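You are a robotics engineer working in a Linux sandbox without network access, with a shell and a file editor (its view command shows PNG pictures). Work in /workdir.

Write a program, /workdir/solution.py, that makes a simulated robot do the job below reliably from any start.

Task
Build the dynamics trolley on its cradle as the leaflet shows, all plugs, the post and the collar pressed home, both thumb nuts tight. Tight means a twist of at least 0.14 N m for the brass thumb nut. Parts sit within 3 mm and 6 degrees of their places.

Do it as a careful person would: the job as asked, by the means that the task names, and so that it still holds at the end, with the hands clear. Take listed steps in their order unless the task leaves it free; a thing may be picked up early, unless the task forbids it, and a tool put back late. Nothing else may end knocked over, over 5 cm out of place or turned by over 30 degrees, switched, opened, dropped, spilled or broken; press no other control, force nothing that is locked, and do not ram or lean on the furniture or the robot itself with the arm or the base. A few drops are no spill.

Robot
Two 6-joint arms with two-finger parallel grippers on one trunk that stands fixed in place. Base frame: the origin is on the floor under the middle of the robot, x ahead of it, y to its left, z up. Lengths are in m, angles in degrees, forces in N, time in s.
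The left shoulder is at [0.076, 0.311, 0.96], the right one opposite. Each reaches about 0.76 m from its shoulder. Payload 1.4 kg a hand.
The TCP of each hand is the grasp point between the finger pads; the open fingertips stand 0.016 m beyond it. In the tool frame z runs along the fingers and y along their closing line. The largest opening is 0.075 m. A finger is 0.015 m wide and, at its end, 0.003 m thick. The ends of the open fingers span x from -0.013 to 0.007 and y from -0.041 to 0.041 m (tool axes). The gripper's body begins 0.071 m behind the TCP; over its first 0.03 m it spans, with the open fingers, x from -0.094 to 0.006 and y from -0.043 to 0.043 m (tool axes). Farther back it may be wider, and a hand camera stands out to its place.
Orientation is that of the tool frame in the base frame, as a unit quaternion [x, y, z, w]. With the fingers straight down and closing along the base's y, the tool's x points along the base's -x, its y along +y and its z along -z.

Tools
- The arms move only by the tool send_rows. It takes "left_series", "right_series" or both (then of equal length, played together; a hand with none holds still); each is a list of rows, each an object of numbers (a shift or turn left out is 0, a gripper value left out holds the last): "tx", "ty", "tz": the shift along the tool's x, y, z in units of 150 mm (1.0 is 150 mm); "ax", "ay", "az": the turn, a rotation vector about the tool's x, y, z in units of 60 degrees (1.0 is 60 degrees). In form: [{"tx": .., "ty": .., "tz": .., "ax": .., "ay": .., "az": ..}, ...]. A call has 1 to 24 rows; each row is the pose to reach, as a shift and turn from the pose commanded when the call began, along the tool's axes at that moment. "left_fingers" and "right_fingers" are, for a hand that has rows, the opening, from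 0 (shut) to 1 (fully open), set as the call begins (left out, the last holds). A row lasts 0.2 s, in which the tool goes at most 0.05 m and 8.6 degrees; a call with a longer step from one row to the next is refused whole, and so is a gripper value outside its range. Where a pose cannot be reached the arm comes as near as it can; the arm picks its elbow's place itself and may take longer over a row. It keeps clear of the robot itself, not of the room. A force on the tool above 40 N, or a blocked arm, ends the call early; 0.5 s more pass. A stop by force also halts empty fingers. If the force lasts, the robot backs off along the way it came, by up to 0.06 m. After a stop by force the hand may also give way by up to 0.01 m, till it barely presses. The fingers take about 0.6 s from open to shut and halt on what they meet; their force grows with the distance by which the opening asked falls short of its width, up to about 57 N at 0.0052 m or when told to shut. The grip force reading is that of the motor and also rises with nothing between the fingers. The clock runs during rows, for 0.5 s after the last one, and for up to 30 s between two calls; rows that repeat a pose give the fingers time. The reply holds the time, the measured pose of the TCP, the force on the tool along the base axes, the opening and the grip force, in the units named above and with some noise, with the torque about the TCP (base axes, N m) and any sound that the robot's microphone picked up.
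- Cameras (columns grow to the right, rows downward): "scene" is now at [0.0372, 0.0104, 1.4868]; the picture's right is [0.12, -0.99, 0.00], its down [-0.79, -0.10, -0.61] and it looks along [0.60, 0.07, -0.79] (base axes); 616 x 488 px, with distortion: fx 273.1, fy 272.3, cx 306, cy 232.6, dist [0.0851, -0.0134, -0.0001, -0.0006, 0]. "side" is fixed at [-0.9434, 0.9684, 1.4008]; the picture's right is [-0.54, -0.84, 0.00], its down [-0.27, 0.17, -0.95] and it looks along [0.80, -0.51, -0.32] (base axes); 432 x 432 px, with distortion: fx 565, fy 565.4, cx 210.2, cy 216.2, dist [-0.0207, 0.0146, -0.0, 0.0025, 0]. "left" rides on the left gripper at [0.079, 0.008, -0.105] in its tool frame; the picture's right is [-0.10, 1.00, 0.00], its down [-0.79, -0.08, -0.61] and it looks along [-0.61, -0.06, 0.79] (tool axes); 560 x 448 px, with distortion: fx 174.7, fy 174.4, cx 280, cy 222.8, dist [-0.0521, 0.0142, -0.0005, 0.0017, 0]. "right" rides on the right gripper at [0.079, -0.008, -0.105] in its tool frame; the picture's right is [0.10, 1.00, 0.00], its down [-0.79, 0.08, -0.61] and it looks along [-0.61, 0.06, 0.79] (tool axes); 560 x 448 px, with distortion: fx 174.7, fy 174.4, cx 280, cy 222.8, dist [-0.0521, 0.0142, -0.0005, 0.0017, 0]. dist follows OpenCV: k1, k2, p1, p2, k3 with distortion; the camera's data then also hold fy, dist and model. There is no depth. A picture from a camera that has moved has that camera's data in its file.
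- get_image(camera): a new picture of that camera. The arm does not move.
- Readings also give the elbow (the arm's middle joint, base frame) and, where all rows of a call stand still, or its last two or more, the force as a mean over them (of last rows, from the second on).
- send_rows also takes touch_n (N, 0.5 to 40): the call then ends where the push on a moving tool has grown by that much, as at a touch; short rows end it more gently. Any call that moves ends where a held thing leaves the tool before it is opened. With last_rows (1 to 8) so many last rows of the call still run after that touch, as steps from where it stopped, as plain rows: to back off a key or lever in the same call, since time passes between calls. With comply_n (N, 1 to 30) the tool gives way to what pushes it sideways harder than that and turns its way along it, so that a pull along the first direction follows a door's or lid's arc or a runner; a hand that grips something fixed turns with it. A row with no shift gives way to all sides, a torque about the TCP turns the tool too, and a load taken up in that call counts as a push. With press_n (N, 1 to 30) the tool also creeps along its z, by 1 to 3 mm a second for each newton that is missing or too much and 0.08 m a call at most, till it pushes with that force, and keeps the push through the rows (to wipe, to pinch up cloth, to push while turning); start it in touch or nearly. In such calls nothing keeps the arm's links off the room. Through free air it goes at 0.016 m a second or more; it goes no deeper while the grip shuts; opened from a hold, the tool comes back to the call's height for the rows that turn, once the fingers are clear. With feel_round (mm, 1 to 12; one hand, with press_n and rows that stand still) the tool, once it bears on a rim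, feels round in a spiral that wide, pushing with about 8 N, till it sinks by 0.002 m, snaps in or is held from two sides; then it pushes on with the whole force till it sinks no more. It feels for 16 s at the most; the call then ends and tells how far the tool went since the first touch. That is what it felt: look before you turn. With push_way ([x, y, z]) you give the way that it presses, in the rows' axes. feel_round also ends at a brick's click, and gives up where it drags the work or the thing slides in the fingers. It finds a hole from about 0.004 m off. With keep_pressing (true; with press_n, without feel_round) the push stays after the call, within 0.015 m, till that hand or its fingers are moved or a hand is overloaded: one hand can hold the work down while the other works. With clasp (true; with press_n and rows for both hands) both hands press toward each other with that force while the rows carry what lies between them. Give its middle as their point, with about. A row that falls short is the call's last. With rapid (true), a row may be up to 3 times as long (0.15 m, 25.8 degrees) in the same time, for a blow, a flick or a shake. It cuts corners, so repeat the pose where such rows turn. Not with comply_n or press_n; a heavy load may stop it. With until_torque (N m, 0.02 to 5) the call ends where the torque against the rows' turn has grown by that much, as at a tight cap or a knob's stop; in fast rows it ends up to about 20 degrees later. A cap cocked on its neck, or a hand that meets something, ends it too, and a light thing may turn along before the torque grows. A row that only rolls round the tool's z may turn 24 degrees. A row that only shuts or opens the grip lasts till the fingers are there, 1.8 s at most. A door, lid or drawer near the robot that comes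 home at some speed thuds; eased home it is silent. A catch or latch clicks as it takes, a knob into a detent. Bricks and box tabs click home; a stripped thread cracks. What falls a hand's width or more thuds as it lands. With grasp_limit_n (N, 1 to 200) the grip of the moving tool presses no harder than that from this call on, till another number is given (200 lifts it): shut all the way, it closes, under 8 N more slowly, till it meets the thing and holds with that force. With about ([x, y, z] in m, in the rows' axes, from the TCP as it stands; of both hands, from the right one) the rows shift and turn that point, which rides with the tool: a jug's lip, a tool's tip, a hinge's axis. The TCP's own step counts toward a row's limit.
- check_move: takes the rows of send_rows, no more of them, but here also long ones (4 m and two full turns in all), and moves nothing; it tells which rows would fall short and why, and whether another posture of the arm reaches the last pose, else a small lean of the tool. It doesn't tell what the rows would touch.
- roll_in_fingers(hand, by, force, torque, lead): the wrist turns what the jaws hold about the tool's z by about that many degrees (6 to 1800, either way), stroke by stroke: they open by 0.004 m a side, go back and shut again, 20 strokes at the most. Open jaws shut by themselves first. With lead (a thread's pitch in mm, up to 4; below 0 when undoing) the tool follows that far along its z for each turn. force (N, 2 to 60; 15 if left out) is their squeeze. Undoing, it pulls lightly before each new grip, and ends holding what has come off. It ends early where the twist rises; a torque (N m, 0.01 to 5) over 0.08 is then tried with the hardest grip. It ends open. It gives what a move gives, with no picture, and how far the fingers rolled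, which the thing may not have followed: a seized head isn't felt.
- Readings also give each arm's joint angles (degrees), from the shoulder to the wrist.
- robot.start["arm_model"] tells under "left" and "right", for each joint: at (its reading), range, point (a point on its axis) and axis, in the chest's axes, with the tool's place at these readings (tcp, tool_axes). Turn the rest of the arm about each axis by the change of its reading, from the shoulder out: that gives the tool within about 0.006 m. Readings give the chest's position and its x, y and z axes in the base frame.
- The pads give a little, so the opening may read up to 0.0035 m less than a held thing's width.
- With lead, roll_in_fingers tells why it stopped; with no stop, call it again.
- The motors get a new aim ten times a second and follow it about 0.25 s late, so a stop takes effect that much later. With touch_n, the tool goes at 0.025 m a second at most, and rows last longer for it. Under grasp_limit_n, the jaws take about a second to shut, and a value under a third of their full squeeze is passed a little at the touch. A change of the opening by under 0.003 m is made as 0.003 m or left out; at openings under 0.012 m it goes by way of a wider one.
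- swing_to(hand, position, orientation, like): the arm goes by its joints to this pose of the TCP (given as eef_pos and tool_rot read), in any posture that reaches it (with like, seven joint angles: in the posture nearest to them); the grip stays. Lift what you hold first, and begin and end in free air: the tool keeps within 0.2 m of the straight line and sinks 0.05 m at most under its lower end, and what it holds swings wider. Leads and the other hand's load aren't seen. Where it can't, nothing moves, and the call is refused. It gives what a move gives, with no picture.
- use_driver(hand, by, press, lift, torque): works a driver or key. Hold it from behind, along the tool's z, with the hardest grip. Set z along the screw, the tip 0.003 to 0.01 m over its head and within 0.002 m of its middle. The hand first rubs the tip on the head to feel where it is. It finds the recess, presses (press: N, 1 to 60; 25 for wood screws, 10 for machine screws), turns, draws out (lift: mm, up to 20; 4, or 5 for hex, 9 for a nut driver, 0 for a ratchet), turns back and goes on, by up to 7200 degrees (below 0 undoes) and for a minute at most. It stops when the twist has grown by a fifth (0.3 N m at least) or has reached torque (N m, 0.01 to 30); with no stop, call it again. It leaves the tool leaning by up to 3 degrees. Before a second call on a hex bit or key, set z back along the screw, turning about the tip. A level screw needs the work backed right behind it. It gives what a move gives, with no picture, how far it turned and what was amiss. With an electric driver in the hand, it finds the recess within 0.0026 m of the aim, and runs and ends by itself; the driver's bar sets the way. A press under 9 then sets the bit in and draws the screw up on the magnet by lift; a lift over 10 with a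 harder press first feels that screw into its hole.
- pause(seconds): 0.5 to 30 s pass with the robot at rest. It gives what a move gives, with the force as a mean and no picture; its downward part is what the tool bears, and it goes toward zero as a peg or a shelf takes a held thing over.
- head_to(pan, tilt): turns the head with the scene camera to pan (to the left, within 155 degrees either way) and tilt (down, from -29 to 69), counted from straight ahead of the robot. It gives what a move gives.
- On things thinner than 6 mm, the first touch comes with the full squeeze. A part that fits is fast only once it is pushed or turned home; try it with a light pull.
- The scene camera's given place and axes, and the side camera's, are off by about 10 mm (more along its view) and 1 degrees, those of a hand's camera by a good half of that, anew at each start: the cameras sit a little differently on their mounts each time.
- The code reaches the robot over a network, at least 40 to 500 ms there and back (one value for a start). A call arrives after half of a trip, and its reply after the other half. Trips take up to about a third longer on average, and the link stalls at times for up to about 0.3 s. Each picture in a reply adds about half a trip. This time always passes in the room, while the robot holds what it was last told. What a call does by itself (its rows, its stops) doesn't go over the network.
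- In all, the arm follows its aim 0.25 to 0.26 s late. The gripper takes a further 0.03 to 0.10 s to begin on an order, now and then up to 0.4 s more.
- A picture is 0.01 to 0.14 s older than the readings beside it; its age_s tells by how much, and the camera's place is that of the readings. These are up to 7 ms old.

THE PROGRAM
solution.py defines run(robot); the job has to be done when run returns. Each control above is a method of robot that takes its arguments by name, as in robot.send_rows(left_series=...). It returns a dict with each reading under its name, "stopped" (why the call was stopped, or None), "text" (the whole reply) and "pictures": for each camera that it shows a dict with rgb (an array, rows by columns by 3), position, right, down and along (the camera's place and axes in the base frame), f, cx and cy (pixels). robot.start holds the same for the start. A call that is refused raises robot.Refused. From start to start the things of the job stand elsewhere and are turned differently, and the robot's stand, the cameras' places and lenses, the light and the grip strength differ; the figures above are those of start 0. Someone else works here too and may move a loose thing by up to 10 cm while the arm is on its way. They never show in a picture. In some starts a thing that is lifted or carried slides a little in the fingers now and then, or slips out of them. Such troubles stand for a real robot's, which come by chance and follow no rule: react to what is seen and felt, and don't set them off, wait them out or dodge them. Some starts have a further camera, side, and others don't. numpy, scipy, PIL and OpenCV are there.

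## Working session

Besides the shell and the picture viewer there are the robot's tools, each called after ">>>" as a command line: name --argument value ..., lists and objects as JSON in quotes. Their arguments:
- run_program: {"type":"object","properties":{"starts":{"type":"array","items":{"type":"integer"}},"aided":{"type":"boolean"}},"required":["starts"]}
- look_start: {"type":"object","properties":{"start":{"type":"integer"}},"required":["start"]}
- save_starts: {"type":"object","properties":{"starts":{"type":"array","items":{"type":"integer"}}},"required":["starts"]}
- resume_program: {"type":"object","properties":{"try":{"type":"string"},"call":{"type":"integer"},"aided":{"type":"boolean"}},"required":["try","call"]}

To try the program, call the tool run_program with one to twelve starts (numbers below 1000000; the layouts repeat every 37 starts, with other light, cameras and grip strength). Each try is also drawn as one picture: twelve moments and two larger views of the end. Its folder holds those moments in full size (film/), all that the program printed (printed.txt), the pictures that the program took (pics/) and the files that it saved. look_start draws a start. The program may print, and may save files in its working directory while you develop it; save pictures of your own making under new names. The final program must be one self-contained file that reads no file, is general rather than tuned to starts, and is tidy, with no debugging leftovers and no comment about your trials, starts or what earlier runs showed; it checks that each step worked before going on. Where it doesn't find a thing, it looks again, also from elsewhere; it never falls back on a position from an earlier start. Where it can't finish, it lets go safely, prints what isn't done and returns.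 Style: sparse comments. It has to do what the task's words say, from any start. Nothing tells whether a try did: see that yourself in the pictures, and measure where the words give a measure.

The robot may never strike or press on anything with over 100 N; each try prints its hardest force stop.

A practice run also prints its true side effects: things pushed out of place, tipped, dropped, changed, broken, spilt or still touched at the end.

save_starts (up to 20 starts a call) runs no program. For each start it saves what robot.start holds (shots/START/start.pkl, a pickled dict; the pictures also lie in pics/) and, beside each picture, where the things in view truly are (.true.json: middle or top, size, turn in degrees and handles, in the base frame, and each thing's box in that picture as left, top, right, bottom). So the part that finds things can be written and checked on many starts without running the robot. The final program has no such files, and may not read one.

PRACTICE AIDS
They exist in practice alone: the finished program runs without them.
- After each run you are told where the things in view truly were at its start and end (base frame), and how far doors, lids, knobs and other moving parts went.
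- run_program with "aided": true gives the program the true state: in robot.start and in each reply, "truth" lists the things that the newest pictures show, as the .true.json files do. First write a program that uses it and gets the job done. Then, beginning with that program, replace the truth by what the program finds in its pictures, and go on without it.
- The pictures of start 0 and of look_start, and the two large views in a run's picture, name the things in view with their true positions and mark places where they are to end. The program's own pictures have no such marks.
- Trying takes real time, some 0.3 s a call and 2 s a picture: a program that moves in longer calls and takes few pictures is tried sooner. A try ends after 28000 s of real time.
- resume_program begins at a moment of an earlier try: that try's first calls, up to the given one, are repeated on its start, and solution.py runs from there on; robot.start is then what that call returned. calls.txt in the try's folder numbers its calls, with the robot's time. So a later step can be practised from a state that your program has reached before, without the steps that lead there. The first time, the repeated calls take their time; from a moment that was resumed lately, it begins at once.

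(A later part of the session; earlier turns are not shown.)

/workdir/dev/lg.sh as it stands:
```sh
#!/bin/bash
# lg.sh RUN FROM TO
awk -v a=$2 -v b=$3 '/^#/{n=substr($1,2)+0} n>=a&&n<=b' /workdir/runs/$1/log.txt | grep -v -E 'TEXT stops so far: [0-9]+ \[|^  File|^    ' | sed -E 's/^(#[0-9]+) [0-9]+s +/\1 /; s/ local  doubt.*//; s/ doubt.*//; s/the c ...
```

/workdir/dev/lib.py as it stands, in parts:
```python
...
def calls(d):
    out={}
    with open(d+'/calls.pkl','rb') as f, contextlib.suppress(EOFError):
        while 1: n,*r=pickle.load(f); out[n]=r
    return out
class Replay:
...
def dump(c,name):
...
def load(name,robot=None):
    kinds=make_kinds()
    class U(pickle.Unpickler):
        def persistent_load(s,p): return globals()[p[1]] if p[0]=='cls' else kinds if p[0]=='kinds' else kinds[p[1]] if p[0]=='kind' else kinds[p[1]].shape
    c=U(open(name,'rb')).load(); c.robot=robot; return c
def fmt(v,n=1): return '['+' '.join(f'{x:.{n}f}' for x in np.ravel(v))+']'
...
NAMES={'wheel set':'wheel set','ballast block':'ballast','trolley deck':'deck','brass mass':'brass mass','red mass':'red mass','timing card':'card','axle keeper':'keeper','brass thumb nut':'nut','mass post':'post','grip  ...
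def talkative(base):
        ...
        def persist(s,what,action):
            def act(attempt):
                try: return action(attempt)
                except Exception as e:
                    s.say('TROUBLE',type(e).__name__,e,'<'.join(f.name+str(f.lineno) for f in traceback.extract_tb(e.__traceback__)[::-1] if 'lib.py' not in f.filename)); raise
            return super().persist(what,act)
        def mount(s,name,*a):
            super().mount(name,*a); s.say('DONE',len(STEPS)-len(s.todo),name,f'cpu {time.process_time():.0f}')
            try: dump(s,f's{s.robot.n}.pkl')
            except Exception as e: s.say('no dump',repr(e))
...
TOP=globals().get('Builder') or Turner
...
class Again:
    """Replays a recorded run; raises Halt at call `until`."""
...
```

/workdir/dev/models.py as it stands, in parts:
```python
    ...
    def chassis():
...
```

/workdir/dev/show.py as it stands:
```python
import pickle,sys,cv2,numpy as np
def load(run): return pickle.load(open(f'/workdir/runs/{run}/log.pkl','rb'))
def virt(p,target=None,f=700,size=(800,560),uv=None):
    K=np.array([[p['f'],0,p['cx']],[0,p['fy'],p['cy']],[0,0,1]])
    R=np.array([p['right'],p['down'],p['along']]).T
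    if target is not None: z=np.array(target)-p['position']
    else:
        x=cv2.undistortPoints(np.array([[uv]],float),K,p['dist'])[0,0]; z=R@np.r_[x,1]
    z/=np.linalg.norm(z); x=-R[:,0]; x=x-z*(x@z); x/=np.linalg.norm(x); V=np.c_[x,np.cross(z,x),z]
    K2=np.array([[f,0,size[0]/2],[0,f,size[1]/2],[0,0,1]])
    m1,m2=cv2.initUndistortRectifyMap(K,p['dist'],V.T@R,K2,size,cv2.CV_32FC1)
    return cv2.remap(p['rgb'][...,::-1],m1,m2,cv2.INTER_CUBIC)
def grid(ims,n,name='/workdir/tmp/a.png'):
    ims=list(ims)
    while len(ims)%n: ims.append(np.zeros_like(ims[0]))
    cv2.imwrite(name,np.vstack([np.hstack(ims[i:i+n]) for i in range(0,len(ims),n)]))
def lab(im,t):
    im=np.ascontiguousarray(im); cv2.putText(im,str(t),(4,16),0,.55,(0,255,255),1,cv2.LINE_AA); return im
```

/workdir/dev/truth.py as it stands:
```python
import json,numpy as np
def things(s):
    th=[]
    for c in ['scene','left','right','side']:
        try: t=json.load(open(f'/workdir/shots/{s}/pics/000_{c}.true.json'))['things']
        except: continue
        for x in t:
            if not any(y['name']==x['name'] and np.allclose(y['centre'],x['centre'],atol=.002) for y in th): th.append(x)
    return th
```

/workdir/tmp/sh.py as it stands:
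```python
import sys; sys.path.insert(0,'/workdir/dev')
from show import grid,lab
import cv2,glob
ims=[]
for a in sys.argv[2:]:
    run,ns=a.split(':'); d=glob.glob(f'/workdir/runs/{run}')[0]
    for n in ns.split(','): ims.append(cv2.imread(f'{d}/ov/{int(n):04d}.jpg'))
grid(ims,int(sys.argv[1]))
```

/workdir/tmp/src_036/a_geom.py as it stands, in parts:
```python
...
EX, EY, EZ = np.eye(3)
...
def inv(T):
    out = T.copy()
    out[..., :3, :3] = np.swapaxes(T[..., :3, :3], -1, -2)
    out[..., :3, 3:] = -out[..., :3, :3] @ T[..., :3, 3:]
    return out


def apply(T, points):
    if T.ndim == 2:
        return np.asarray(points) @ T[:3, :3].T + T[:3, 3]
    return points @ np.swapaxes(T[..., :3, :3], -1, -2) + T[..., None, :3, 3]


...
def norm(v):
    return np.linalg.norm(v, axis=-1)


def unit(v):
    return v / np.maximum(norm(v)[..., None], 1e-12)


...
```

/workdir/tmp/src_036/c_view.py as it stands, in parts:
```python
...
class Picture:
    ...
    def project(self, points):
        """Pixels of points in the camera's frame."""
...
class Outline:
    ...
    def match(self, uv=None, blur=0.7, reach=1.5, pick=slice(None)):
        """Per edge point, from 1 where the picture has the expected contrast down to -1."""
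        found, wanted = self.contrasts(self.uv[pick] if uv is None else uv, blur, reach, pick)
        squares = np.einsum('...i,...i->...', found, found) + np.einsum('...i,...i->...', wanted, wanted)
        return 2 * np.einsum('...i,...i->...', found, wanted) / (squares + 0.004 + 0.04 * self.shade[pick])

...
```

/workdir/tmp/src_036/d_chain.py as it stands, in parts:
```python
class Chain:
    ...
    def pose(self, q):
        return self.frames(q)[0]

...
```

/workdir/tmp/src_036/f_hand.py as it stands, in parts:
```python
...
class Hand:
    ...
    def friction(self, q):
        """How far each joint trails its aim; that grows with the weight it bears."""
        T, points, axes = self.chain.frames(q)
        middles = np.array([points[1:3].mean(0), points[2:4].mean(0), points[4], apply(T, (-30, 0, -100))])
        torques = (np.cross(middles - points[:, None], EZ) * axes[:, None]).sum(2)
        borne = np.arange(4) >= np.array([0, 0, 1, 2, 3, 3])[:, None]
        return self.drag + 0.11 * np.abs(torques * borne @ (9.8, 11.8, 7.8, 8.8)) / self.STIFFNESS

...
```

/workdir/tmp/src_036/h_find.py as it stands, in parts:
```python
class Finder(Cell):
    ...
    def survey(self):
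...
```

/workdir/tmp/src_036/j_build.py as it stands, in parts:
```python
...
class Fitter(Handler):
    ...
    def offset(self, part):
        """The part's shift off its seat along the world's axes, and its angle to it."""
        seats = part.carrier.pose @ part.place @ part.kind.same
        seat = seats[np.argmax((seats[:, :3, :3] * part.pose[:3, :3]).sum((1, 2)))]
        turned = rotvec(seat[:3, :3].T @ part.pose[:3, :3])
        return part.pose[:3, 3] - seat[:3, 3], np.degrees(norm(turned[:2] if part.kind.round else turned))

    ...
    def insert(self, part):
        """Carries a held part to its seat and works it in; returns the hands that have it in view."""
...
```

```bash
cd /workdir && cat > tmp/lift.py <<'EOF'
import sys; sys.path.insert(0,'/workdir/dev')
from lib import *
for a in sys.argv[1:]:
    run,h,ns=a.split(':'); L=calls(f'/workdir/runs/{run}'); a,b=map(int,ns.split('-')); print(run)
    for n in range(a,b+1):
        nm,k,r=L[n]
        if nm=='send_rows' and h+'_series' in k:
            last=k[h+'_series'][-1]; R=Rotation.from_quat(r[h+'_tool_rot']).as_matrix()
            print('  ',n,len(k[h+'_series']),'cmd',fmt(R@np.array([last['tx'],last['ty'],last['tz']])*150,0),'pos',fmt(np.array(r[h+'_eef_pos'])*1000),'F',fmt(r[h+'_ft_force'],0),f"{r[h+'_opening']*1000:.1f}")
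EOF
python3 tmp/lift.py 036_start151:left:538-548 036_start151:left:605-613 033_start125:left:1367-1374 033_start126:right:676-683 033_start126:left:676-683 033_start141:right:1209-1216
```

```text
036_start151
   538 2 cmd [2 13 -20] pos [482.0 237.3 795.2] F [-2 -1 38] 31.2
   539 8 cmd [35 30 142] pos [486.8 237.1 806.4] F [-3 -2 5] 31.2
   540 2 cmd [9 -1 26] pos [487.3 236.9 808.2] F [-4 -3 1] 31.2
   542 6 cmd [4 0 29] pos [487.8 237.3 809.9] F [2 -2 -6] 31.2
   544 2 cmd [-5 -1 -25] pos [487.3 236.4 808.9] F [-1 -0 1] 31.2
   546 5 cmd [6 0 32] pos [488.3 236.7 811.3] F [5 -1 -7] 31.2
   547 7 cmd [-8 -4 -2] pos [486.9 231.7 827.1] F [6 0 -3] 31.2
036_start151
   605 2 cmd [-4 1 -2] pos [485.5 222.2 823.3] F [2 0 0] 47.9
   606 2 cmd [3 0 1] pos [485.7 222.6 823.4] F [-1 1 0] 31.9
   608 6 cmd [5 -2 31] pos [484.3 222.9 832.3] F [0 0 -4] 31.9
   610 4 cmd [-10 4 -45] pos [484.6 222.8 822.5] F [0 -0 5] 31.9
   611 2 cmd [3 -1 14] pos [484.6 223.4 823.2] F [-2 -0 0] 31.9
   613 2 cmd [-0 1 0] pos [484.8 223.9 823.3] F [-1 0 -0] 47.9
033_start125
   1367 9 cmd [20 -9 180] pos [583.3 47.6 858.9] F [-0 2 8] 10.9
   1368 2 cmd [13 -5 39] pos [584.7 47.8 861.8] F [-8 3 -3] 10.9
   1370 2 cmd [2 0 3] pos [584.7 47.8 861.9] F [-1 -0 -1] 10.9
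   1372 5 cmd [-6 3 12] pos [587.0 47.9 865.1] F [4 -2 -3] 10.9
   1373 2 cmd [8 -3 -8] pos [587.5 47.6 864.7] F [2 -1 -1] 10.9
033_start126
   679 2 cmd [0 -0 -2] pos [287.5 -448.9 979.6] F [-0 -1 0] 13.2
033_start126
   676 7 cmd [38 -16 169] pos [569.7 68.5 820.3] F [-3 1 6] 16.7
   677 2 cmd [19 -6 37] pos [570.5 68.2 822.0] F [2 -1 2] 16.7
   680 2 cmd [1 -0 2] pos [570.5 68.1 822.3] F [4 -2 3] 16.7
   681 5 cmd [4 -2 39] pos [570.0 68.5 826.8] F [3 -1 -0] 16.7
   682 24 cmd [36 155 3] pos [436.4 75.8 869.1] F [2 -0 -0] 0.0
   683 2 cmd [0 -1 1] pos [436.4 75.9 869.1] F [2 0 -1] 0.0
033_start141
   1209 5 cmd [9 8 144] pos [592.2 90.6 851.8] F [-1 -2 4] 11.1
   1210 3 cmd [11 8 47] pos [592.8 90.7 853.6] F [0 -1 -1] 11.1
   1213 2 cmd [1 0 2] pos [593.3 90.3 853.6] F [0 1 -2] 11.1
   1214 5 cmd [4 2 43] pos [590.8 88.9 869.1] F [1 0 -3] 11.1
   1215 6 cmd [-3 1 -39] pos [596.2 93.9 868.9] F [-4 -4 2] 11.1
```

```bash
cd /workdir && f() { awk -v a="DONE $2 " -v b="DONE $3 " '$0~a{f=1} $0~b{exit} f' runs/$1/log.txt | grep -v "stops so far" | grep -E "PLAN|locate|TROUBLE|HOME|closed|swept|TEXT|STROKES" | sed -E 's/ [0-9]+s +/ /; s/ T\?//' | cut -c1-100; }; f 036_start153 8 9 | head -62; echo; f 036_start148 8 9 | head -32; grep -m2 -B4 "46 N" runs/036_start153/log.txt | cut -c1-220
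```

```text
#1677 PLAN nut 2.0 [('r', 21, 1)] 1s
#1686 closed 19.6/21.0 [0.6 -0.6 0.7][-0.3 0.1 -0.0]
#1695 locate rl 0.55 moved [-0.3 -0.0 0.6][-1.8 0.4 0.0] 
#1698 locate rl 0.52 moved [-0.0 -0.2 -0.2][-1.0 0.2 0.2] 
#1717 swept 16 [-0.9 2.2 7.1]1 F[4 2 3]
#1735 swept 14 [0.2 2.3 7.2]0 F[3 1 3]
#1753 swept 9 [-0.4 2.0 6.8]1 F[-1 0 1]
#1771 swept 14 [0.3 2.5 7.3]0 F[2 1 2]
#1776 locate rl 0.54 moved [0.0 0.4 -0.1][0.2 0.2 -0.0] 
#1792 swept 12 [0.9 3.3 8.4]1 F[3 2 2]
#1813 swept 14 [0.2 2.8 8.1]1 F[4 3 2]
#1832 swept 14 [0.7 2.1 7.7]1 F[1 0 2]
#1848 swept 12 [-0.6 2.3 7.3]1 F[-1 1 0]
#1853 locate rl 0.57 moved [0.2 -0.0 0.6][0.3 0.5 -0.1] 
#1872 swept 11 [0.5 3.4 8.5]1 F[3 2 2]
#1892 swept 14 [0.2 2.3 8.1]1 F[3 1 1]
#1908 swept 12 [-0.0 5.5 8.1]0 F[4 1 3]
#1923 swept 11 [-0.9 3.8 7.6]1 F[1 1 1]
#1925 TROUBLE Trouble the nut does not go in insert2059<bring2475<fit2541<act2689
#1930 PLAN nut 0.4 [('r', 21, 2)] 0s
#1935 locate rl 0.54 moved [-0.2 -0.2 0.4][-0.9 -0.1 0.1] 
#1938 locate rl 0.51 moved [0.0 -0.0 -0.2][-0.1 -0.2 -0.2] 
#1956 swept 14 [-0.2 1.9 8.9]0 F[0 0 0]
#1977 swept 13 [0.6 2.1 8.4]0 F[2 1 2]
#1995 swept 10 [-0.2 2.8 7.7]0 F[0 0 1]
#2016 swept 11 [-0.9 3.3 7.8]1 F[4 2 2]
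#2021 locate rl 0.54 moved [0.1 0.1 0.2][-0.2 0.5 0.2] 
#2038 swept 11 [0.5 2.6 8.8]1 F[4 2 3]
#2056 swept 13 [-0.2 2.1 8.0]0 F[-2 -1 0]
#2073 swept 12 [-0.8 2.6 8.0]0 F[1 1 2]
#2089 swept 11 [-0.5 2.2 7.9]0 F[4 2 3]
#2094 locate rl 0.54 moved [-0.3 -0.6 0.5][-1.6 0.5 -0.1] 
#2111 swept 10 [0.3 2.1 8.7]2 F[4 2 2]
#2128 swept 11 [-0.0 2.8 8.5]1 F[4 3 2]
#2149 swept 14 [0.2 2.1 8.4]1 F[4 1 2]
#2169 swept 15 [-1.4 1.3 7.6]1 F[-6 -1 -1]
#2171 TROUBLE Trouble the nut does not go in insert2059<bring2475<fit2541<act2689
#2185 PLAN nut 1.9 [('r', 21, 14)] 1s
#2187 TROUBLE Trouble the nut is not where it was approach1802<grasp1808<pick_up2438<bring2469<fit25
#2193 PLAN nut 2.7 [('r', 21, 10)] 1s
#2202 closed 19.4/21.0 [0.8 -0.4 -1.0][0.3 0.2 -0.0]
#2210 locate rl 0.72 moved [-1.1 1.9 2.1][6.0 4.5 -0.6] 
#2213 locate rl 0.65 moved [-0.2 0.3 -0.1][1.1 0.4 -0.7] 
#2232 swept 13 [3.3 -8.3 7.5]1 F[-3 -1 -0]
#2257 swept 15 [0.4 1.5 7.6]1 F[-2 -0 2]
#2277 swept 14 [-2.3 2.9 7.7]1 F[6 2 4]
#2297 swept 14 [1.8 -10.0 6.0]1 F[-4 -1 -0]
#2303 locate rl 0.61 moved [-0.4 0.6 0.9][0.5 -0.4 -1.5] 
#2327 swept 17 [-2.5 2.1 8.3]1 F[-3 -1 2]
#2345 swept 13 [-0.2 -2.7 7.7]0 F[-3 -1 -0]
#2351 HOME nut True [-0.9 -1.5 0.3]1 F[-3 -2 -2]
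#2355 locate rl 0.69 moved [-0.1 -0.9 -0.8][-2.7 1.9 0.8] 
#2357 STROKES right 11 10

#745 PLAN nut 3.7 [('r', 21, 40)] 1s
#758 closed 19.3/21.0 [-1.3 1.4 -0.4][-1.0 -0.5 0.2]
#766 locate rl 0.72 moved [-1.0 -1.6 0.8][-0.0 0.8 -0.2] 
#769 locate rl 0.70 moved [0.0 0.1 0.1][-0.4 0.1 0.3] 
#794 swept 18 [-0.9 2.4 9.0]1 F[2 3 4]
#813 swept 15 [-1.0 0.7 8.9]2 F[0 0 1]
#832 swept 14 [5.8 -9.2 6.8]1 F[-0 0 1]
#848 swept 6 [3.5 -11.2 5.8]2 F[2 2 2]
#853 locate rl 0.68 moved [-0.2 -0.7 0.3][-0.4 0.2 -0.4] 
#867 swept 6 [-1.9 -15.5 5.0]3 F[1 2 2]
#879 swept 2 [-13.2 -20.5 -4.3]5 F[-1 0 1]
#905 swept 15 [-1.9 2.2 9.3]1 F[1 2 2]
#931 swept 16 [0.2 2.9 9.7]2 F[-2 -0 0]
#936 locate rl 0.71 moved [0.3 0.5 0.0][-0.3 -0.2 0.2] 
#960 swept 16 [6.2 -9.1 5.2]2 F[0 0 1]
#987 swept 16 [-0.2 1.1 9.4]1 F[1 2 2]
#1006 swept 14 [-5.7 6.8 6.7]0 F[1 0 0]
#1029 swept 17 [0.0 -3.0 6.5]0 F[-0 0 0]
#1031 TROUBLE Trouble the nut does not go in insert2059<bring2475<fit2541<act2689
#1036 PLAN nut 1.1 [('r', 21, 42)] 0s
#1041 locate rl 0.71 moved [-0.1 0.1 0.3][-1.2 0.4 0.1] 
#1044 locate rl 0.68 moved [0.0 -0.1 -0.0][-0.2 0.2 -0.2] 
#1065 swept 14 [3.4 -8.7 4.5]1 F[1 0 2]
#1090 swept 16 [-0.7 0.6 8.5]1 F[0 0 2]
#1116 swept 17 [-1.5 -2.0 6.7]0 F[-1 0 1]
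#1122 HOME nut True [-0.7 -0.3 1.2]0 F[-2 -2 1]
#1126 locate rl 0.71 moved [0.6 0.1 -0.5][0.6 -0.3 2.1] 
#1127 STROKES left 9 40
#1312 1753s   press [1 -4 -19] [0.1 1.1 -7.7]2 T? F[-0 4 28] [-0 4 28]
#1313 1755s   press [0 0 -22] [-0.7 3.1 -10.9]3 T? F[-0 -0 30] [-0 -0 30]
#1314 1756s   press [0 0 -25] [-1.5 3.6 -13.7]3 T? F[-4 -1 33] [-4 -1 33]
#1315 1757s   press [-1 5 -25] [-2.1 9.1 -13.8]3 T? F[-4 -6 32] [-4 -6 32]
#1316 1759s    TEXT stops so far: 1, the hardest at 46 N | stopped in row 4 (right hand): the force on the tool passed its limit at 46 N (the readings are from after the stop); the commanded pose is now the measured one 
#1317 1760s    TEXT stops so far: 1, the hardest at 46 N [-9.5 -2.3 4.8]
```

```bash
cd /workdir/tmp && ls ../runs/036_start153/ov | sed -n '/^1694/,/^1780/p' | tr '\n' ' '; python3 sh.py 3 036_start153:1697,1698,1776,2212,2213,2303
```

```text
1694.jpg 1695.jpg 1697.jpg 1698.jpg 1775.jpg 1776.jpg 1852.jpg 1853.jpg 1934.jpg 1935.jpg 1937.jpg 1938.jpg 2020.jpg 2021.jpg 2093.jpg 2094.jpg 2183.jpg 2185.jpg 2187.jpg 2191.jpg 2193.jpg 2195.jpg 2197.jpg 2203.jpg 2209.jpg 2210.jpg 2212.jpg 2213.jpg 2234.jpg 2299.jpg 2302.jpg 2303.jpg 2347.jpg 2350.jpg 2354.jpg 2355.jpg 2359.jpg 2361.jpg 2363.jpg 2380.jpg 2397.jpg 2414.jpg 2479.jpg 2497.jpg 2499.jpg 2502.jpg 2509.jpg 2516.jpg 2517.jpg 2519.jpg 2520.jpg 2546.jpg 2555.jpg 2557.jpg 2564.jpg 2570.jpg 2571.jpg 2573.jpg 2574.jpg 2594.jpg 2612.jpg 2656.jpg 2657.jpg 2674.jpg 2677.jpg 2681.jpg 2682.jpg 2686.jpg 2689.jpg 2695.jpg 2700.jpg 2701.jpg 2703.jpg 2704.jpg 2713.jpg 2716.jpg 2720.jpg 2721.jpg 2725.jpg 2728.jpg 2735.jpg 2742.jpg 2743.jpg 2745.jpg 2746.jpg 2771.jpg 2774.jpg 2778.jpg 2779.jpg 2783.jpg 2785.jpg 2788.jpg 2795.jpg 2796.jpg 2798.jpg 2799.jpg 2820.jpg 2830.jpg 2843.jpg 2846.jpg 2856.jpg 2862.jpg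 2863.jpg 2865.jpg 2866.jpg 2888.jpg 2908.jpg 2931.jpg 2940.jpg 2943.jpg 2957.jpg 2960.jpg 2964.jpg 2974.jpg 2981.jpg 2982.jpg 2984.jpg 2985.jpg 2994.jpg 2997.jpg 2999.jpg 3000.jpg 3003.jpg 3004.jpg 3009.jpg 3012.jpg 3025.jpg 
```

View /workdir/tmp/a.png

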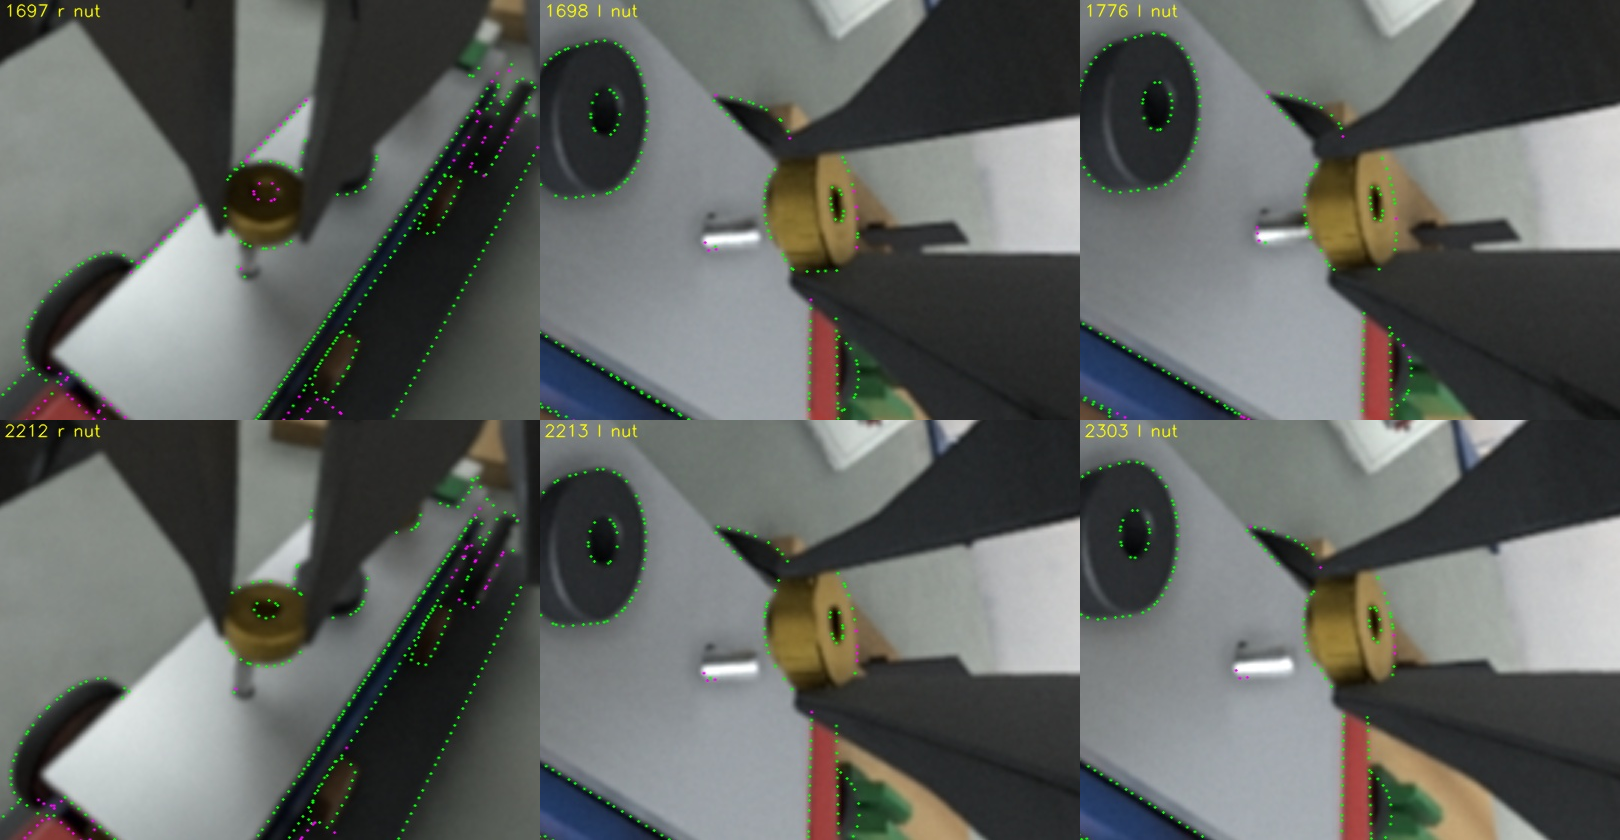

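```bash
cd /workdir && cat > dev/rp.py <<'EOF'
"""state(run, call): the builder as it was at that call of a dbg run (SRC must be that run's source)"""
from lib import *
import lib
Dev=talkative(TOP)
def state(run,until,hook=None,loud=False):
    d=f'/workdir/runs/{run}'; ns=[int(os.path.basename(f)[1:-4]) for f in glob.glob(d+'/s[0-9]*.pkl')]; n=max([k for k in ns if k<=until],default=0)
    r=Again(run,n,until); cwd=os.getcwd(); os.makedirs('/workdir/tmp/rp',exist_ok=True); os.chdir('/workdir/tmp/rp')
    with contextlib.redirect_stdout(sys.stdout if loud else open('log.txt','w')):
        if n: c=load(f'{d}/s{n}.pkl',r); del c.todo[0]
        else: c=Dev(r)
        if hook: hook(c)
        try:
            if not n: c.persist('looking round',lambda a:c.survey())
            while c.todo: c.mount(*c.todo[0]); del c.todo[0]
            c.persist('putting the board back',c.put_back)
        except Again.Halt: pass
    os.chdir(cwd); return c
def wire(hand,items,centre,half=45,S=6):
    pic,cam=hand.picture,hand.camera.pose; u,v=pic.project(apply(inv(cam),centre)).astype(int)
    im=cv2.resize(np.clip(pic.rgb[v-half:v+half,u-half:u+half,::-1],0,255).astype(np.uint8),None,fx=S,fy=S,interpolation=cv2.INTER_CUBIC)
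    for pts,col in items:
        for q in (pic.project(apply(inv(cam),pts))-(u-half,v-half)+.5)*S: cv2.circle(im,tuple(int(x) for x in q),1,col,-1)
    return cv2.rotate(im,cv2.ROTATE_180)
def circle(T,x,y,z,r): return apply(T,np.array([(x+r*np.cos(a),y+r*np.sin(a),z) for a in np.arange(0,6.28,.3)]))
EOF
cd tmp && cat > t50.py <<'EOF'
import sys; sys.path.insert(0,'/workdir/dev')
from rp import *
ims=[]
for n in (1698,2213):
    c=state('036_start153',n); p=c.current; print(n,c.offset(p),fmt(p.pose[:3,3]))
    for h in c.hands:
        C=c.chassis.pose
        ims.append(wire(h,[(circle(C,52,0,z,3),(0,0,255)) for z in (71.2,82.7)]+[(circle(p.pose,0,0,z,r),(0,255,0)) for z,r in ((0,7),(0,3.2),(4,10.8),(14,10.8),(14,3.2))],p.pose[:3,3],30,9))
grid(ims,2)
EOF
SRC=/workdir/tmp/src_036 OMP_NUM_THREADS=1 python3 t50.py
```

```text
1698 (array([ 1.51,  4.14, 14.61]), np.float64(1.2471853731646667)) [540.2 -146.2 830.7]
2213 (array([ 3.7 ,  3.55, 14.6 ]), np.float64(1.5635037044956803)) [545.0 -148.1 830.4]
```

View /workdir/tmp/a.png

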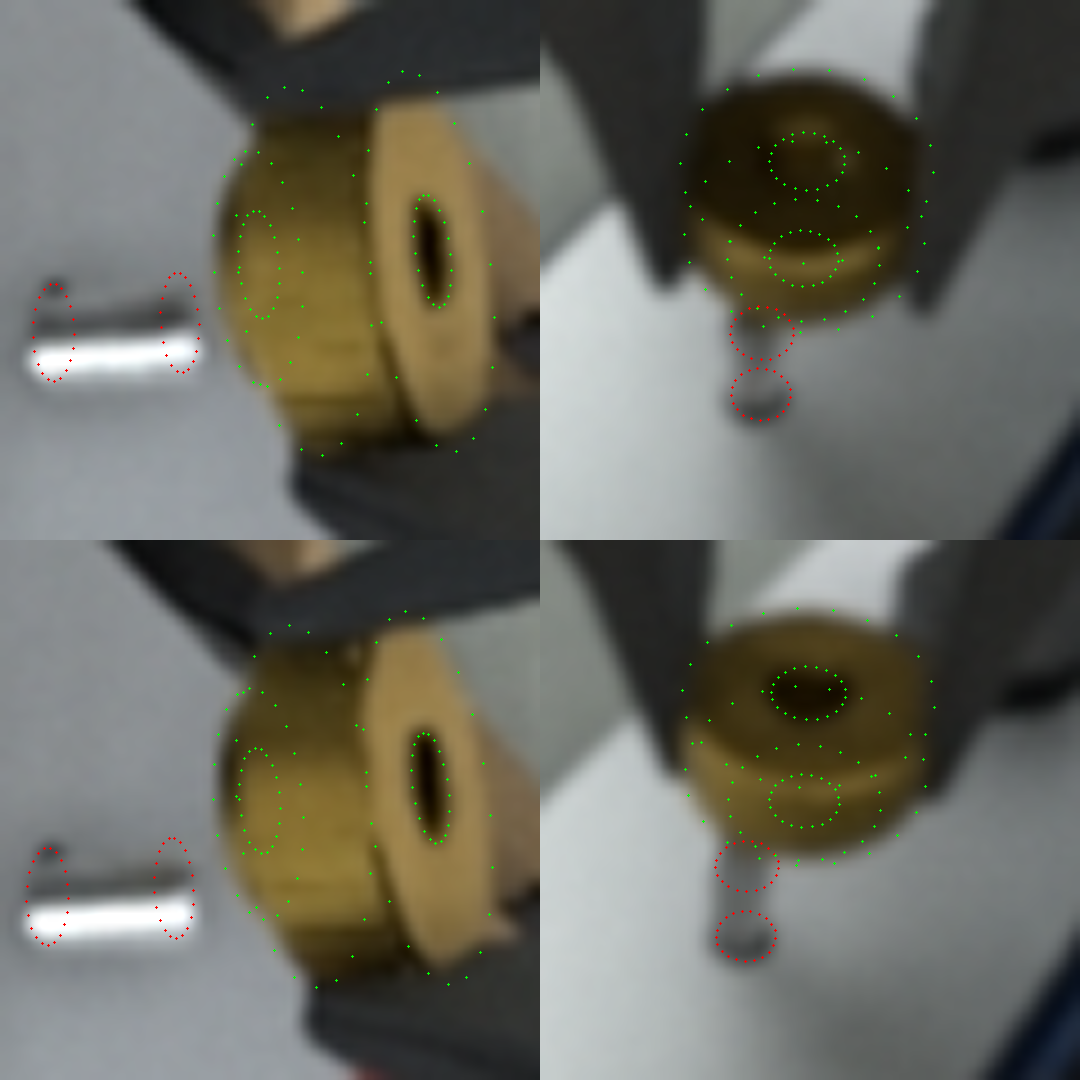

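```bash
cd /workdir && awk '/DONE 8/{f=1} /DONE 9/{exit} f' runs/036_start153/log.txt | grep -E "ready|sunk|swept|ENTER" | sed -E 's/ [0-9]+s +/ /; s/ T\?//; s/ENTER nut //; s/ lean.*//' | awk '{printf "%s ", $0} /True|False/{print ""}' | cut -c1-230 | sed -n '1,5p;25,31p'; python3 tmp/lift.py 036_start153:right:1699-1719; cd tmp; cat > t51.py <<'EOF'
import sys; sys.path.insert(0,'/workdir/dev')
from rp import *
for run,n in (('036_start153',1700),('036_start148',770),('036_start156',700)):
    c=state(run,n)
    for h in c.hands: print(run,h.name,'drag',fmt(np.degrees(h.drag),2),'trim',fmt(np.degrees(h.trim),2),'fric',fmt(np.degrees(h.friction(h.q)),2),'q',fmt(np.degrees(h.q),0))
EOF
SRC=/workdir/tmp/src_036 OMP_NUM_THREADS=1 python3 t51.py
```

```text
#1700 ready [1.9 1.0 12.9]1 F[-2 0 -1] #1701 sunk [-0.6 -0.1 5.7]0 F[-7 -2 3] #1717 swept 16 [-0.9 2.2 7.1]1 F[4 2 3] #1718 False [-1.4 3.4 6.0]0 F[5 2 8] 
#1719 sunk [-0.8 3.3 15.4]1 F[6 3 -0] #1720 ready [1.8 0.9 11.1]1 F[-7 -2 -0] #1721 sunk [0.2 0.2 6.2]0 F[-7 -3 1] #1735 swept 14 [0.2 2.3 7.2]0 F[3 1 3] #1736 False [-0.4 4.0 6.1]0 F[5 2 7] 
#1737 sunk [-1.4 3.1 10.2]0 F[3 1 -1] #1743 ready [1.3 1.2 11.6]1 F[4 3 1] #1744 sunk [0.1 -0.1 6.0]1 F[-3 -0 3] #1753 swept 9 [-0.4 2.0 6.8]1 F[-1 0 1] #1754 False [-0.9 3.6 6.1]1 F[5 2 7] 
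#1755 sunk [0.5 3.5 15.7]2 F[6 2 0] #1756 ready [1.9 0.4 11.1]1 F[-8 -2 -2] #1757 sunk [0.7 -0.2 6.1]0 F[-7 -2 1] #1771 swept 14 [0.3 2.5 7.3]0 F[2 1 2] #1772 False [0.0 4.3 6.0]0 F[5 3 7] 
#1773 sunk [0.6 4.1 16.3]1 F[4 2 -1] #1779 ready [1.8 1.0 11.2]1 F[-2 0 -0] #1780 sunk [1.3 0.8 7.7]1 F[-3 -0 4] #1792 swept 12 [0.9 3.3 8.4]1 F[3 2 2] #1793 False [0.2 4.4 7.5]1 F[5 1 6] 
#2171 sunk [-0.3 3.7 14.4]1 F[5 2 -0] #2218 ready [2.5 0.9 13.1]1 F[-6 -2 -0] #2219 sunk [1.6 0.6 7.5]1 F[-3 -0 3] #2232 swept 13 [3.3 -8.3 7.5]1 F[-3 -1 -0] #2234 False [3.0 -7.4 2.9]1 F[1 -0 4] 
#2235 sunk [1.6 -9.1 5.9]1 F[1 0 -2] #2241 ready [2.3 0.7 12.0]1 F[-2 -2 -1] #2242 sunk [1.4 0.9 7.1]0 F[-2 -2 2] #2257 swept 15 [0.4 1.5 7.6]1 F[-2 -0 2] #2258 False [0.7 2.8 6.8]1 F[6 2 9] 
#2259 sunk [-0.5 1.9 9.4]1 F[3 1 -2] #2262 ready [1.6 1.0 11.1]1 F[3 1 0] #2263 sunk [-0.6 0.4 6.4]1 F[-5 -1 3] #2277 swept 14 [-2.3 2.9 7.7]1 F[6 2 4] #2278 False [-2.8 4.0 6.5]1 F[5 2 7] 
#2279 sunk [-4.4 3.3 9.2]1 F[-0 -0 -4] #2282 ready [1.7 0.2 12.0]1 F[-1 1 -0] #2283 sunk [1.0 0.1 6.3]0 F[-4 -0 2] #2297 swept 14 [1.8 -10.0 6.0]1 F[-4 -1 -0] #2299 False [0.8 -8.9 1.7]1 F[-1 -0 3] 
#2300 sunk [2.8 -9.1 13.2]1 F[6 2 -0] #2309 ready [1.8 0.6 12.4]1 F[8 2 -1] #2310 sunk [-0.2 0.3 7.5]1 F[-6 -2 3] #2327 swept 17 [-2.5 2.1 8.3]1 F[-3 -1 2] #2328 False [-3.1 2.9 7.5]1 F[-2 0 4] 
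#2329 sunk [-5.1 2.6 10.4]1 F[-0 -0 -2] #2331 ready [2.1 0.6 12.5]1 F[-1 -0 -1] #2332 sunk [0.7 0.5 7.3]0 F[-7 -2 2] #2345 swept 13 [-0.2 -2.7 7.7]0 F[-3 -1 -0] #2347 True [-0.8 -2.3 1.1]1 F[-4 -1 0] 
036_start153
   1699 2 cmd [2 -2 1] pos [541.8 -150.7 853.5] F [6 3 -0] 19.6
   1700 2 cmd [-2 -3 -12] pos [542.5 -149.7 852.0] F [-2 0 -1] 19.6
   1701 3 cmd [-6 -2 -24] pos [540.4 -150.5 844.6] F [-7 -2 3] 19.6
   1702 2 cmd [1 1 12] pos [540.8 -150.3 845.7] F [1 1 2] 19.6
   1703 2 cmd [1 -2 0] pos [540.8 -150.7 845.7] F [-1 0 1] 19.6
   1704 2 cmd [1 -2 0] pos [541.6 -153.1 845.7] F [3 2 2] 19.6
   1705 2 cmd [1 -2 -0] pos [541.8 -153.7 845.6] F [2 2 2] 19.6
   1706 2 cmd [1 -2 -0] pos [542.1 -154.2 845.6] F [4 4 5] 19.6
   1707 2 cmd [0 -2 -0] pos [543.8 -161.3 845.4] F [0 0 1] 19.6
   1708 2 cmd [-3 10 0] pos [542.9 -157.8 845.3] F [-0 -1 -0] 19.6
   1709 2 cmd [-1 2 0] pos [541.8 -154.7 845.4] F [-2 -1 -1] 19.6
   1710 2 cmd [-1 2 0] pos [541.5 -153.8 845.3] F [-0 -2 0] 19.6
   1711 2 cmd [-1 2 0] pos [541.2 -152.1 845.5] F [-2 -1 1] 19.6
   1712 2 cmd [-1 2 -0] pos [540.5 -149.7 845.7] F [0 -1 2] 19.6
   1713 2 cmd [-1 2 -0] pos [540.5 -149.0 845.9] F [3 0 1] 19.6
   1714 2 cmd [-1 2 -0] pos [539.5 -146.5 845.9] F [3 1 1] 19.6
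   1715 2 cmd [-1 2 -0] pos [539.4 -145.6 845.9] F [4 -1 2] 19.6
   1716 2 cmd [-0 1 -0] pos [538.9 -144.4 846.0] F [4 1 2] 19.6
   1717 2 cmd [4 -12 0] pos [540.0 -147.8 845.9] F [4 2 3] 19.6
   1718 2 cmd [-8 2 -14] pos [539.5 -146.5 844.8] F [5 2 8] 19.6
   1719 3 cmd [7 2 40] pos [539.6 -146.7 854.3] F [6 3 -0] 19.6
036_start153 left drag [0.24 0.16 0.23 0.15 0.54 0.49] trim [0.03 -0.12 -0.13 0.05 -0.04 -0.02] fric [0.24 1.57 0.88 1.17 0.69 0.56] q [25 64 61 -1 58 70]
036_start153 right drag [0.47 0.50 0.15 0.15 0.46 0.51] trim [0.12 -0.42 -0.10 0.03 0.13 0.09] fric [0.47 1.76 0.73 0.44 0.52 0.51] q [21 54 55 67 87 -97]
036_start148 left drag [0.21 0.21 0.22 0.35 0.55 0.48] trim [0.01 -0.19 0.06 -0.15 -0.05 -0.04] fric [0.21 1.58 0.83 1.10 0.81 0.55] q [6 65 60 17 41 48]
036_start148 right drag [0.33 0.33 0.22 0.23 0.67 0.50] trim [0.05 -0.07 0.05 -0.12 -0.05 0.06] fric [0.33 1.62 0.87 1.12 0.70 0.51] q [38 50 70 18 97 5]
036_start156 left drag [0.32 0.35 0.26 0.18 0.52 0.50] trim [0.01 -0.02 -0.15 -0.05 -0.04 0.11] fric [0.32 1.04 0.82 0.34 0.56 0.50] q [-29 8 94 76 90 -29]
036_start156 right drag [0.41 0.36 0.12 0.20 0.56 0.63] trim [-0.00 -0.13 -0.17 0.04 0.03 0.04] fric [0.41 1.65 0.72 0.59 0.67 0.63] q [30 57 53 60 62 -71]
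```

```bash
cd /workdir/tmp && cat > t52.py <<'EOF'
import sys; sys.path.insert(0,'/workdir/dev')
from lib import *
import re
INV={v:k for k,v in NAMES.items()}
out=[]
for d in sorted(glob.glob('/workdir/runs/033_*')):
    L=calls(d); sw=[]
    for l in open(d+'/log.txt'):
        m=re.match(r'#(\d+) \d+s\s+swept (\d+)',l)
        if m: sw.append([int(m[1]),int(m[2]),None])
        m=re.match(r'#(\d+) \d+s ENTER .* (True|False)',l)
        if m and sw and sw[-1][2] is None: sw[-1][2]=m[2]
        m=re.match(r'#(\d+) \d+s DONE (\d+) (.*)',l)
        if m:
            name=m[3].strip(); end=int(m[1])
            def tru(n,near=None):
                ts=[np.array(t['centre'])*1000 for t in L[n][2].get('truth') or [] if NAMES.get(t['name'])==name]
                return min(ts,key=lambda p:norm(p-near)) if ts else None
            for n,k,res in sw:
                if k<6 or name in('tow eye','wheel set','card','deck'): continue
                h='left' if 'left_series' in L[n][1] else 'right'
                P=np.array([L[j][2][h+'_eef_pos'] for j in range(n-k,n)])*1000
                seat=tru(end,P[0]) if tru(end,P[0]) is not None else None
                T=[tru(j,P[0]) for j in range(n-k,n)]
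                if seat is None or any(t is None for t in T): continue
                side=np.cross(EZ,unit((P[0]-(60,300*(1 if h=='left' else -1),0))*(1,1,0))); rad=np.cross(side,EZ)
                F=np.array([L[j][2][h+'_ft_force'] for j in range(n-k,n)])@side
                out.append((d[-3:],name,n,res,(P-P[0])@side,(np.array(T)-seat)@side,(np.array(T)-seat)@rad,(np.array(T)-seat)[:,2],F))
            sw=[]
pickle.dump(out,open('sw.pkl','wb'))
print(len(out),sum(o[3]=='True' for o in out))
for o in [o for o in out if o[3]=='False'][:60:3]:
    print(o[0],o[1],o[2],'rad',fmt(np.median(o[6]),0),'z',fmt([o[7].min(),o[7].max()],0)); print('   read',fmt(o[4],0)); print('   true',fmt(o[5],0))
EOF
python3 t52.py
```

```text
108 56
113 keeper 246 rad [-2] z [9 9]
   read [0 0 0 1 6 1 1 1 -0 -2 -4 -5 -5 -5 -8]
   true [1 1 2 2 5 5 5 5 5 3 1 1 1 1 -2]
113 collar 1394 rad [4] z [20 21]
   read [0 -0 -1 -1 -2 -3 -4 -5 -1 -0 0 1 2 3 5 5 7]
   true [-1 -1 -1 -1 -1 -1 -3 -4 -4 -4 -4 -3 -2 -2 0 0 1]
117 nut 583 rad [1] z [14 14]
   read [0 3 3 4 4 5 6 3 3 -2 -2 -3 -3 -4 -4 -12]
   true [0 0 0 1 1 2 3 4 4 -1 -1 -2 -2 -2 -2 -10]
117 nut 654 rad [3] z [14 14]
   read [0 1 1 2 3 4 7 4 3 -1 -1 -3 -6]
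   true [-2 -2 -2 -1 0 1 3 4 4 0 -0 -2 -5]
120 red mass 1191 rad [3] z [32 32]
   read [0 -3 -4 -5 -6 -2 -2 -1 2 3 5 6 9]
   true [-2 -2 -2 -3 -4 -4 -4 -4 -2 -1 2 2 5]
120 clip 1281 rad [-3] z [10 10]
   read [0 -2 -6 -4 -2 -2 -1 3 4 4 8]
   true [6 6 2 1 1 1 3 6 7 7 11]
120 clip 1348 rad [-5] z [10 10]
   read [0 -1 -2 -2 -10 -7 -7 -5 -4 -4 -4 -2 -1 6 6 10]
   true [5 5 5 4 -2 -3 -4 -4 -4 -3 -2 -1 0 6 6 11]
120 clip 1419 rad [-3] z [10 10]
   read [0 -1 -3 -3 -7 -5 -4 -4 -3 -2 -2 5 5 9]
   true [2 2 0 -1 -5 -6 -6 -6 -6 -5 -5 2 2 6]
120 clip 1485 rad [-4] z [10 10]
   read [0 -0 -1 -5 -2 -1 -0 1 1 3 8]
   true [7 7 7 3 3 3 2 3 3 5 11]
126 keeper 352 rad [1] z [9 9]
   read [0 -0 -1 -1 -1 -2 -2 3 3 6]
   true [-2 -2 -2 -2 -3 -3 -3 -3 -2 1]
126 keeper 418 rad [2] z [9 9]
   read [0 -0 -0 -1 -5 -5 -2 -1 2 2 4 5 6]
   true [1 1 1 1 -4 -4 -4 -4 -1 -1 0 1 3]
132 post 1609 rad [-3] z [12 15]
   read [0 -0 -2 -3 -3 -3 -5 -5 -10 -6 -6 -5 -5 -2 -1 4 4 8]
   true [0 -0 -1 -2 -2 -2 -3 -3 -9 -9 -9 -9 -9 -6 -4 0 1 5]
132 brass mass 1729 rad [-2] z [46 48]
   read [0 -1 -1 -2 -2 -3 -4 -4 -0 -0 0 2 6]
   true [1 1 1 -0 -0 -1 -2 -2 -2 -2 -1 -0 4]
141 nut 891 rad [-1] z [13 13]
   read [0 0 1 1 2 3 3 -2 -2 -3 -3 -4 -4 -4 -5 -5 -5]
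   true [0 0 0 0 0 1 1 1 0 0 0 0 0 0 0 -0 -0]
141 post 1148 rad [-1] z [12 12]
   read [0 -0 -1 -1 -3 -3 -4 -5 -1 -0 0 0 1 2 4 4 12]
   true [1 1 1 1 -0 -1 -2 -2 -2 -2 -2 -2 -2 -2 1 1 9]
141 post 1243 rad [2] z [12 12]
   read [0 -3 -4 -4 -5 -5 -5 -5 -6 -2 -1 -1 -1 -0 0 1 2]
   true [0 0 0 0 -0 -0 -0 -0 -1 -1 -1 -0 -0 -0 -0 0 2]
144 keeper 235 rad [-5] z [9 11]
   read [0 -1 -4 -4 -8 -5 -5 -2 0 1 1 8]
   true [-0 -1 -3 -3 -7 -7 -7 -5 -2 -2 -2 6]
144 post 1288 rad [-3] z [12 13]
   read [0 -1 -1 -2 -7 -3 -3 -2 -2 -1 1 3 3 10]
   true [1 1 1 1 -4 -4 -4 -3 -3 -3 -1 -0 -0 8]
```

```bash
cd /workdir && g() { bash dev/lg.sh $1 $2 $3 | grep -v "stops so far: 1, the hardest at 46 N \[" | grep -v "settle\|ready\|sunk\|gauge" | sed -E 's/ T\?//; s/ \[[-0-9 ]*\]$//' | cut -c1-110; echo; }; g 036_start153 1141 1190 | grep -v look; g 036_start153 1295 1345 | grep -v "swept"; g 036_start164 286 420 | grep -v " look"
```

```text
#1141 HOME tow eye True [-2.8 0.5 0.3]2 F[-8 -2 -3]
#1143 DONE 5 tow eye cpu 82
#1143 PLAN buffer 1.4 [('r', 31, 1)] 1s
#1163 closed 48.1/31.4 [-0.2 0.9 3.6][-1.9 -0.5 0.4]
#1163 TROUBLE Trouble the right fingers do not get to the buffer close_on1791<close_on2726<grasp1808<pick_up24
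Fitting the buffer, attempt 1: the right fingers do not get to the buffer.
#1171 pins buffer kept
#1171 PLAN buffer 3.4 [('r', 31, 12)] 0s
#1187 closed 31.9/31.4 [-0.1 2.4 -3.7][-1.7 -0.9 -0.1]

#1303 ENTER buffer True [1.4 2.9 2.1]1 F[-3 -0 9] lean 10
#1306 press [0 0 -11] [0.3 3.3 -3.5]2 F[0 -0 16]
#1307 press [0 0 -15] [0.2 4.0 -5.4]2 F[-1 -0 21]
#1308 press [-1 3 -15] [-0.3 7.6 -5.5]2 F[-4 -4 22]
#1309 press [1 -3 -15] [1.0 1.9 -5.3]2 F[-4 2 22]
#1310 press [0 0 -19] [-0.5 3.0 -7.7]2 F[1 0 28]
#1311 press [-1 4 -19] [-0.9 8.2 -7.6]2 F[-1 -4 27]
#1312 press [1 -4 -19] [0.1 1.1 -7.7]2 F[-0 4 28]
#1313 press [0 0 -22] [-0.7 3.1 -10.9]3 F[-0 -0 30]
#1314 press [0 0 -25] [-1.5 3.6 -13.7]3 F[-4 -1 33]
#1315 press [-1 5 -25] [-2.1 9.1 -13.8]3 F[-4 -6 32]
#1316 TEXT stops so far: 1, the hardest at 46 N | stopped in row 4 (right hand): the force on the tool passed 
#1319 locate r 0.52 moved [-0.6 -1.2 -0.4][0.2 1.7 -0.4] 
#1319 HOME buffer False [0.8 0.5 0.7]2 F[-4 -0 4]
#1322 look r cradle 0.50
#1322 locate r 0.43 moved [0.2 -1.2 2.6][-0.2 2.8 0.1] 
#1322 REVIEW buffer 0.43 [-0.3 0.4 3.2]3
#1322 POKE buffer
#1324 look r cradle 0.34 buffer 0.57
#1331 press [0 0 -11] [-1.3 0.2 2.0]6
#1335 DONE 6 buffer cpu 94
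#1335 PLAN deck 5.2 [('l', 26, 40)] 2s
#1338 look l board 0.87 deck 0.67
#1340 look l board 0.78 deck 0.64
#1343 closed 25.1/25.6 [-1.1 -0.1 -0.3][0.4 -0.5 0]
#1344 look l board 0.78 deck 0.58

#293 closed 16.8/17.4 [-2.1 0.9 -2.0][-0.1 -0.7 0.2]
#299 locate rl 0.72 moved [-0.2 -0.3 -0.2][-0.5 -1.5 -0.8] 
#299 TROUBLE Trouble the hands cannot meet at the tow eye hand_over1904<bring2474<fit2541<act2689
Fitting the tow eye, attempt 1: the hands cannot meet at the tow eye.
#303 PLAN tow eye 10.0 [('r', 17, 50), ('l', 17, 136)] 0s
#309 locate rl 0.48 moved [-0.4 1.0 -9.6][-1.7 -0.2 0.5] 
#313 locate rl 0.43 moved [0 -0.9 1.2][1.1 -0.5 0.3] 
#321 closed 17.0/17.4 [-1.0 -0.4 -5.7][0.1 -0.2 -0.5]
#327 locate lr 0.69 moved [0.3 -0.2 0.1][-0.4 1.1 -0.9] 
#333 locate lr 0.53 moved [-0.1 -4.5 3.3][5.6 -1.9 0.7] 
#336 locate lr 0.52 moved [0.1 0 -0.2][1.3 -0.3 -0.2] 
#360 swept 20 [-2.6 0.2 9.1]1 F[-0 -0 1]
#362 ENTER tow eye True [-3.8 -1.6 3.6]1 F[1 0 7] lean 50
#365 press [0 0 -11] [-6.9 -1.2 -2.1]1 F[1 1 14]
#366 press [0 0 -15] [-9.9 -0.4 -8.7]1 F[2 -1 19]
#367 press [1 3 -15] [-8.8 4.2 -9.3]1 F[-1 -3 21]
#368 press [-1 -3 -15] [-10.9 -3.1 -9.1]1 F[-1 4 21]
#369 press [2 -1 -19] [-12.6 -1.1 -15.2]2 F[-2 2 24]
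#370 press [3 3 -19] [-10.6 5.7 -15.6]2 F[-3 -4 26]
#371 press [1 -5 -19] [-13.1 -3.2 -15.3]2 F[-1 4 26]
#372 press [5 -2 -22] [-12.5 -1.4 -16.0]1 F[-4 2 29]
#375 locate l 0.51 moved [0.1 -1.8 1.7][-5.2 0 0] 
#375 HOME tow eye False [-2.6 0 2.7]4 F[-3 2 0]
#378 locate l 0.37 moved [-0.3 -0.9 -3.3][3.5 0 -2.9] 
#378 REVIEW tow eye 0.37 [-3.7 0.2 -0.5]3
#378 TROUBLE Trouble the tow eye is not home confirm2324<confirm2748<fit2543<act2689
Fitting the tow eye, attempt 2: the tow eye is not home.
#386 pins tow eye kept
#387 locate l 0.69 moved [-0.8 0.2 -0.2][0.2 2.9 -0.1] 
#387 REVIEW tow eye 0.69 [-0.1 2.4 0.5]7
#387 POKE tow eye
#394 TEXT heard: snap [-1.2 1.0 3.1]
#395 press [0 0 -11] [-0.6 2.1 1.0]6
#399 DONE 5 tow eye cpu 53
#399 PLAN buffer 4.4 [('r', 17, 30)] 1s
#407 closed 16.8/17.4 [0.6 -0.8 0.3][0 -0.2 0.1]
#414 locate rl 0.69 moved [0 -0.3 0][-0.4 -0.3 -0.1] 
#417 locate rl 0.67 moved [0 0.5 -0.1][1.1 -0.1 -0.2] 
```

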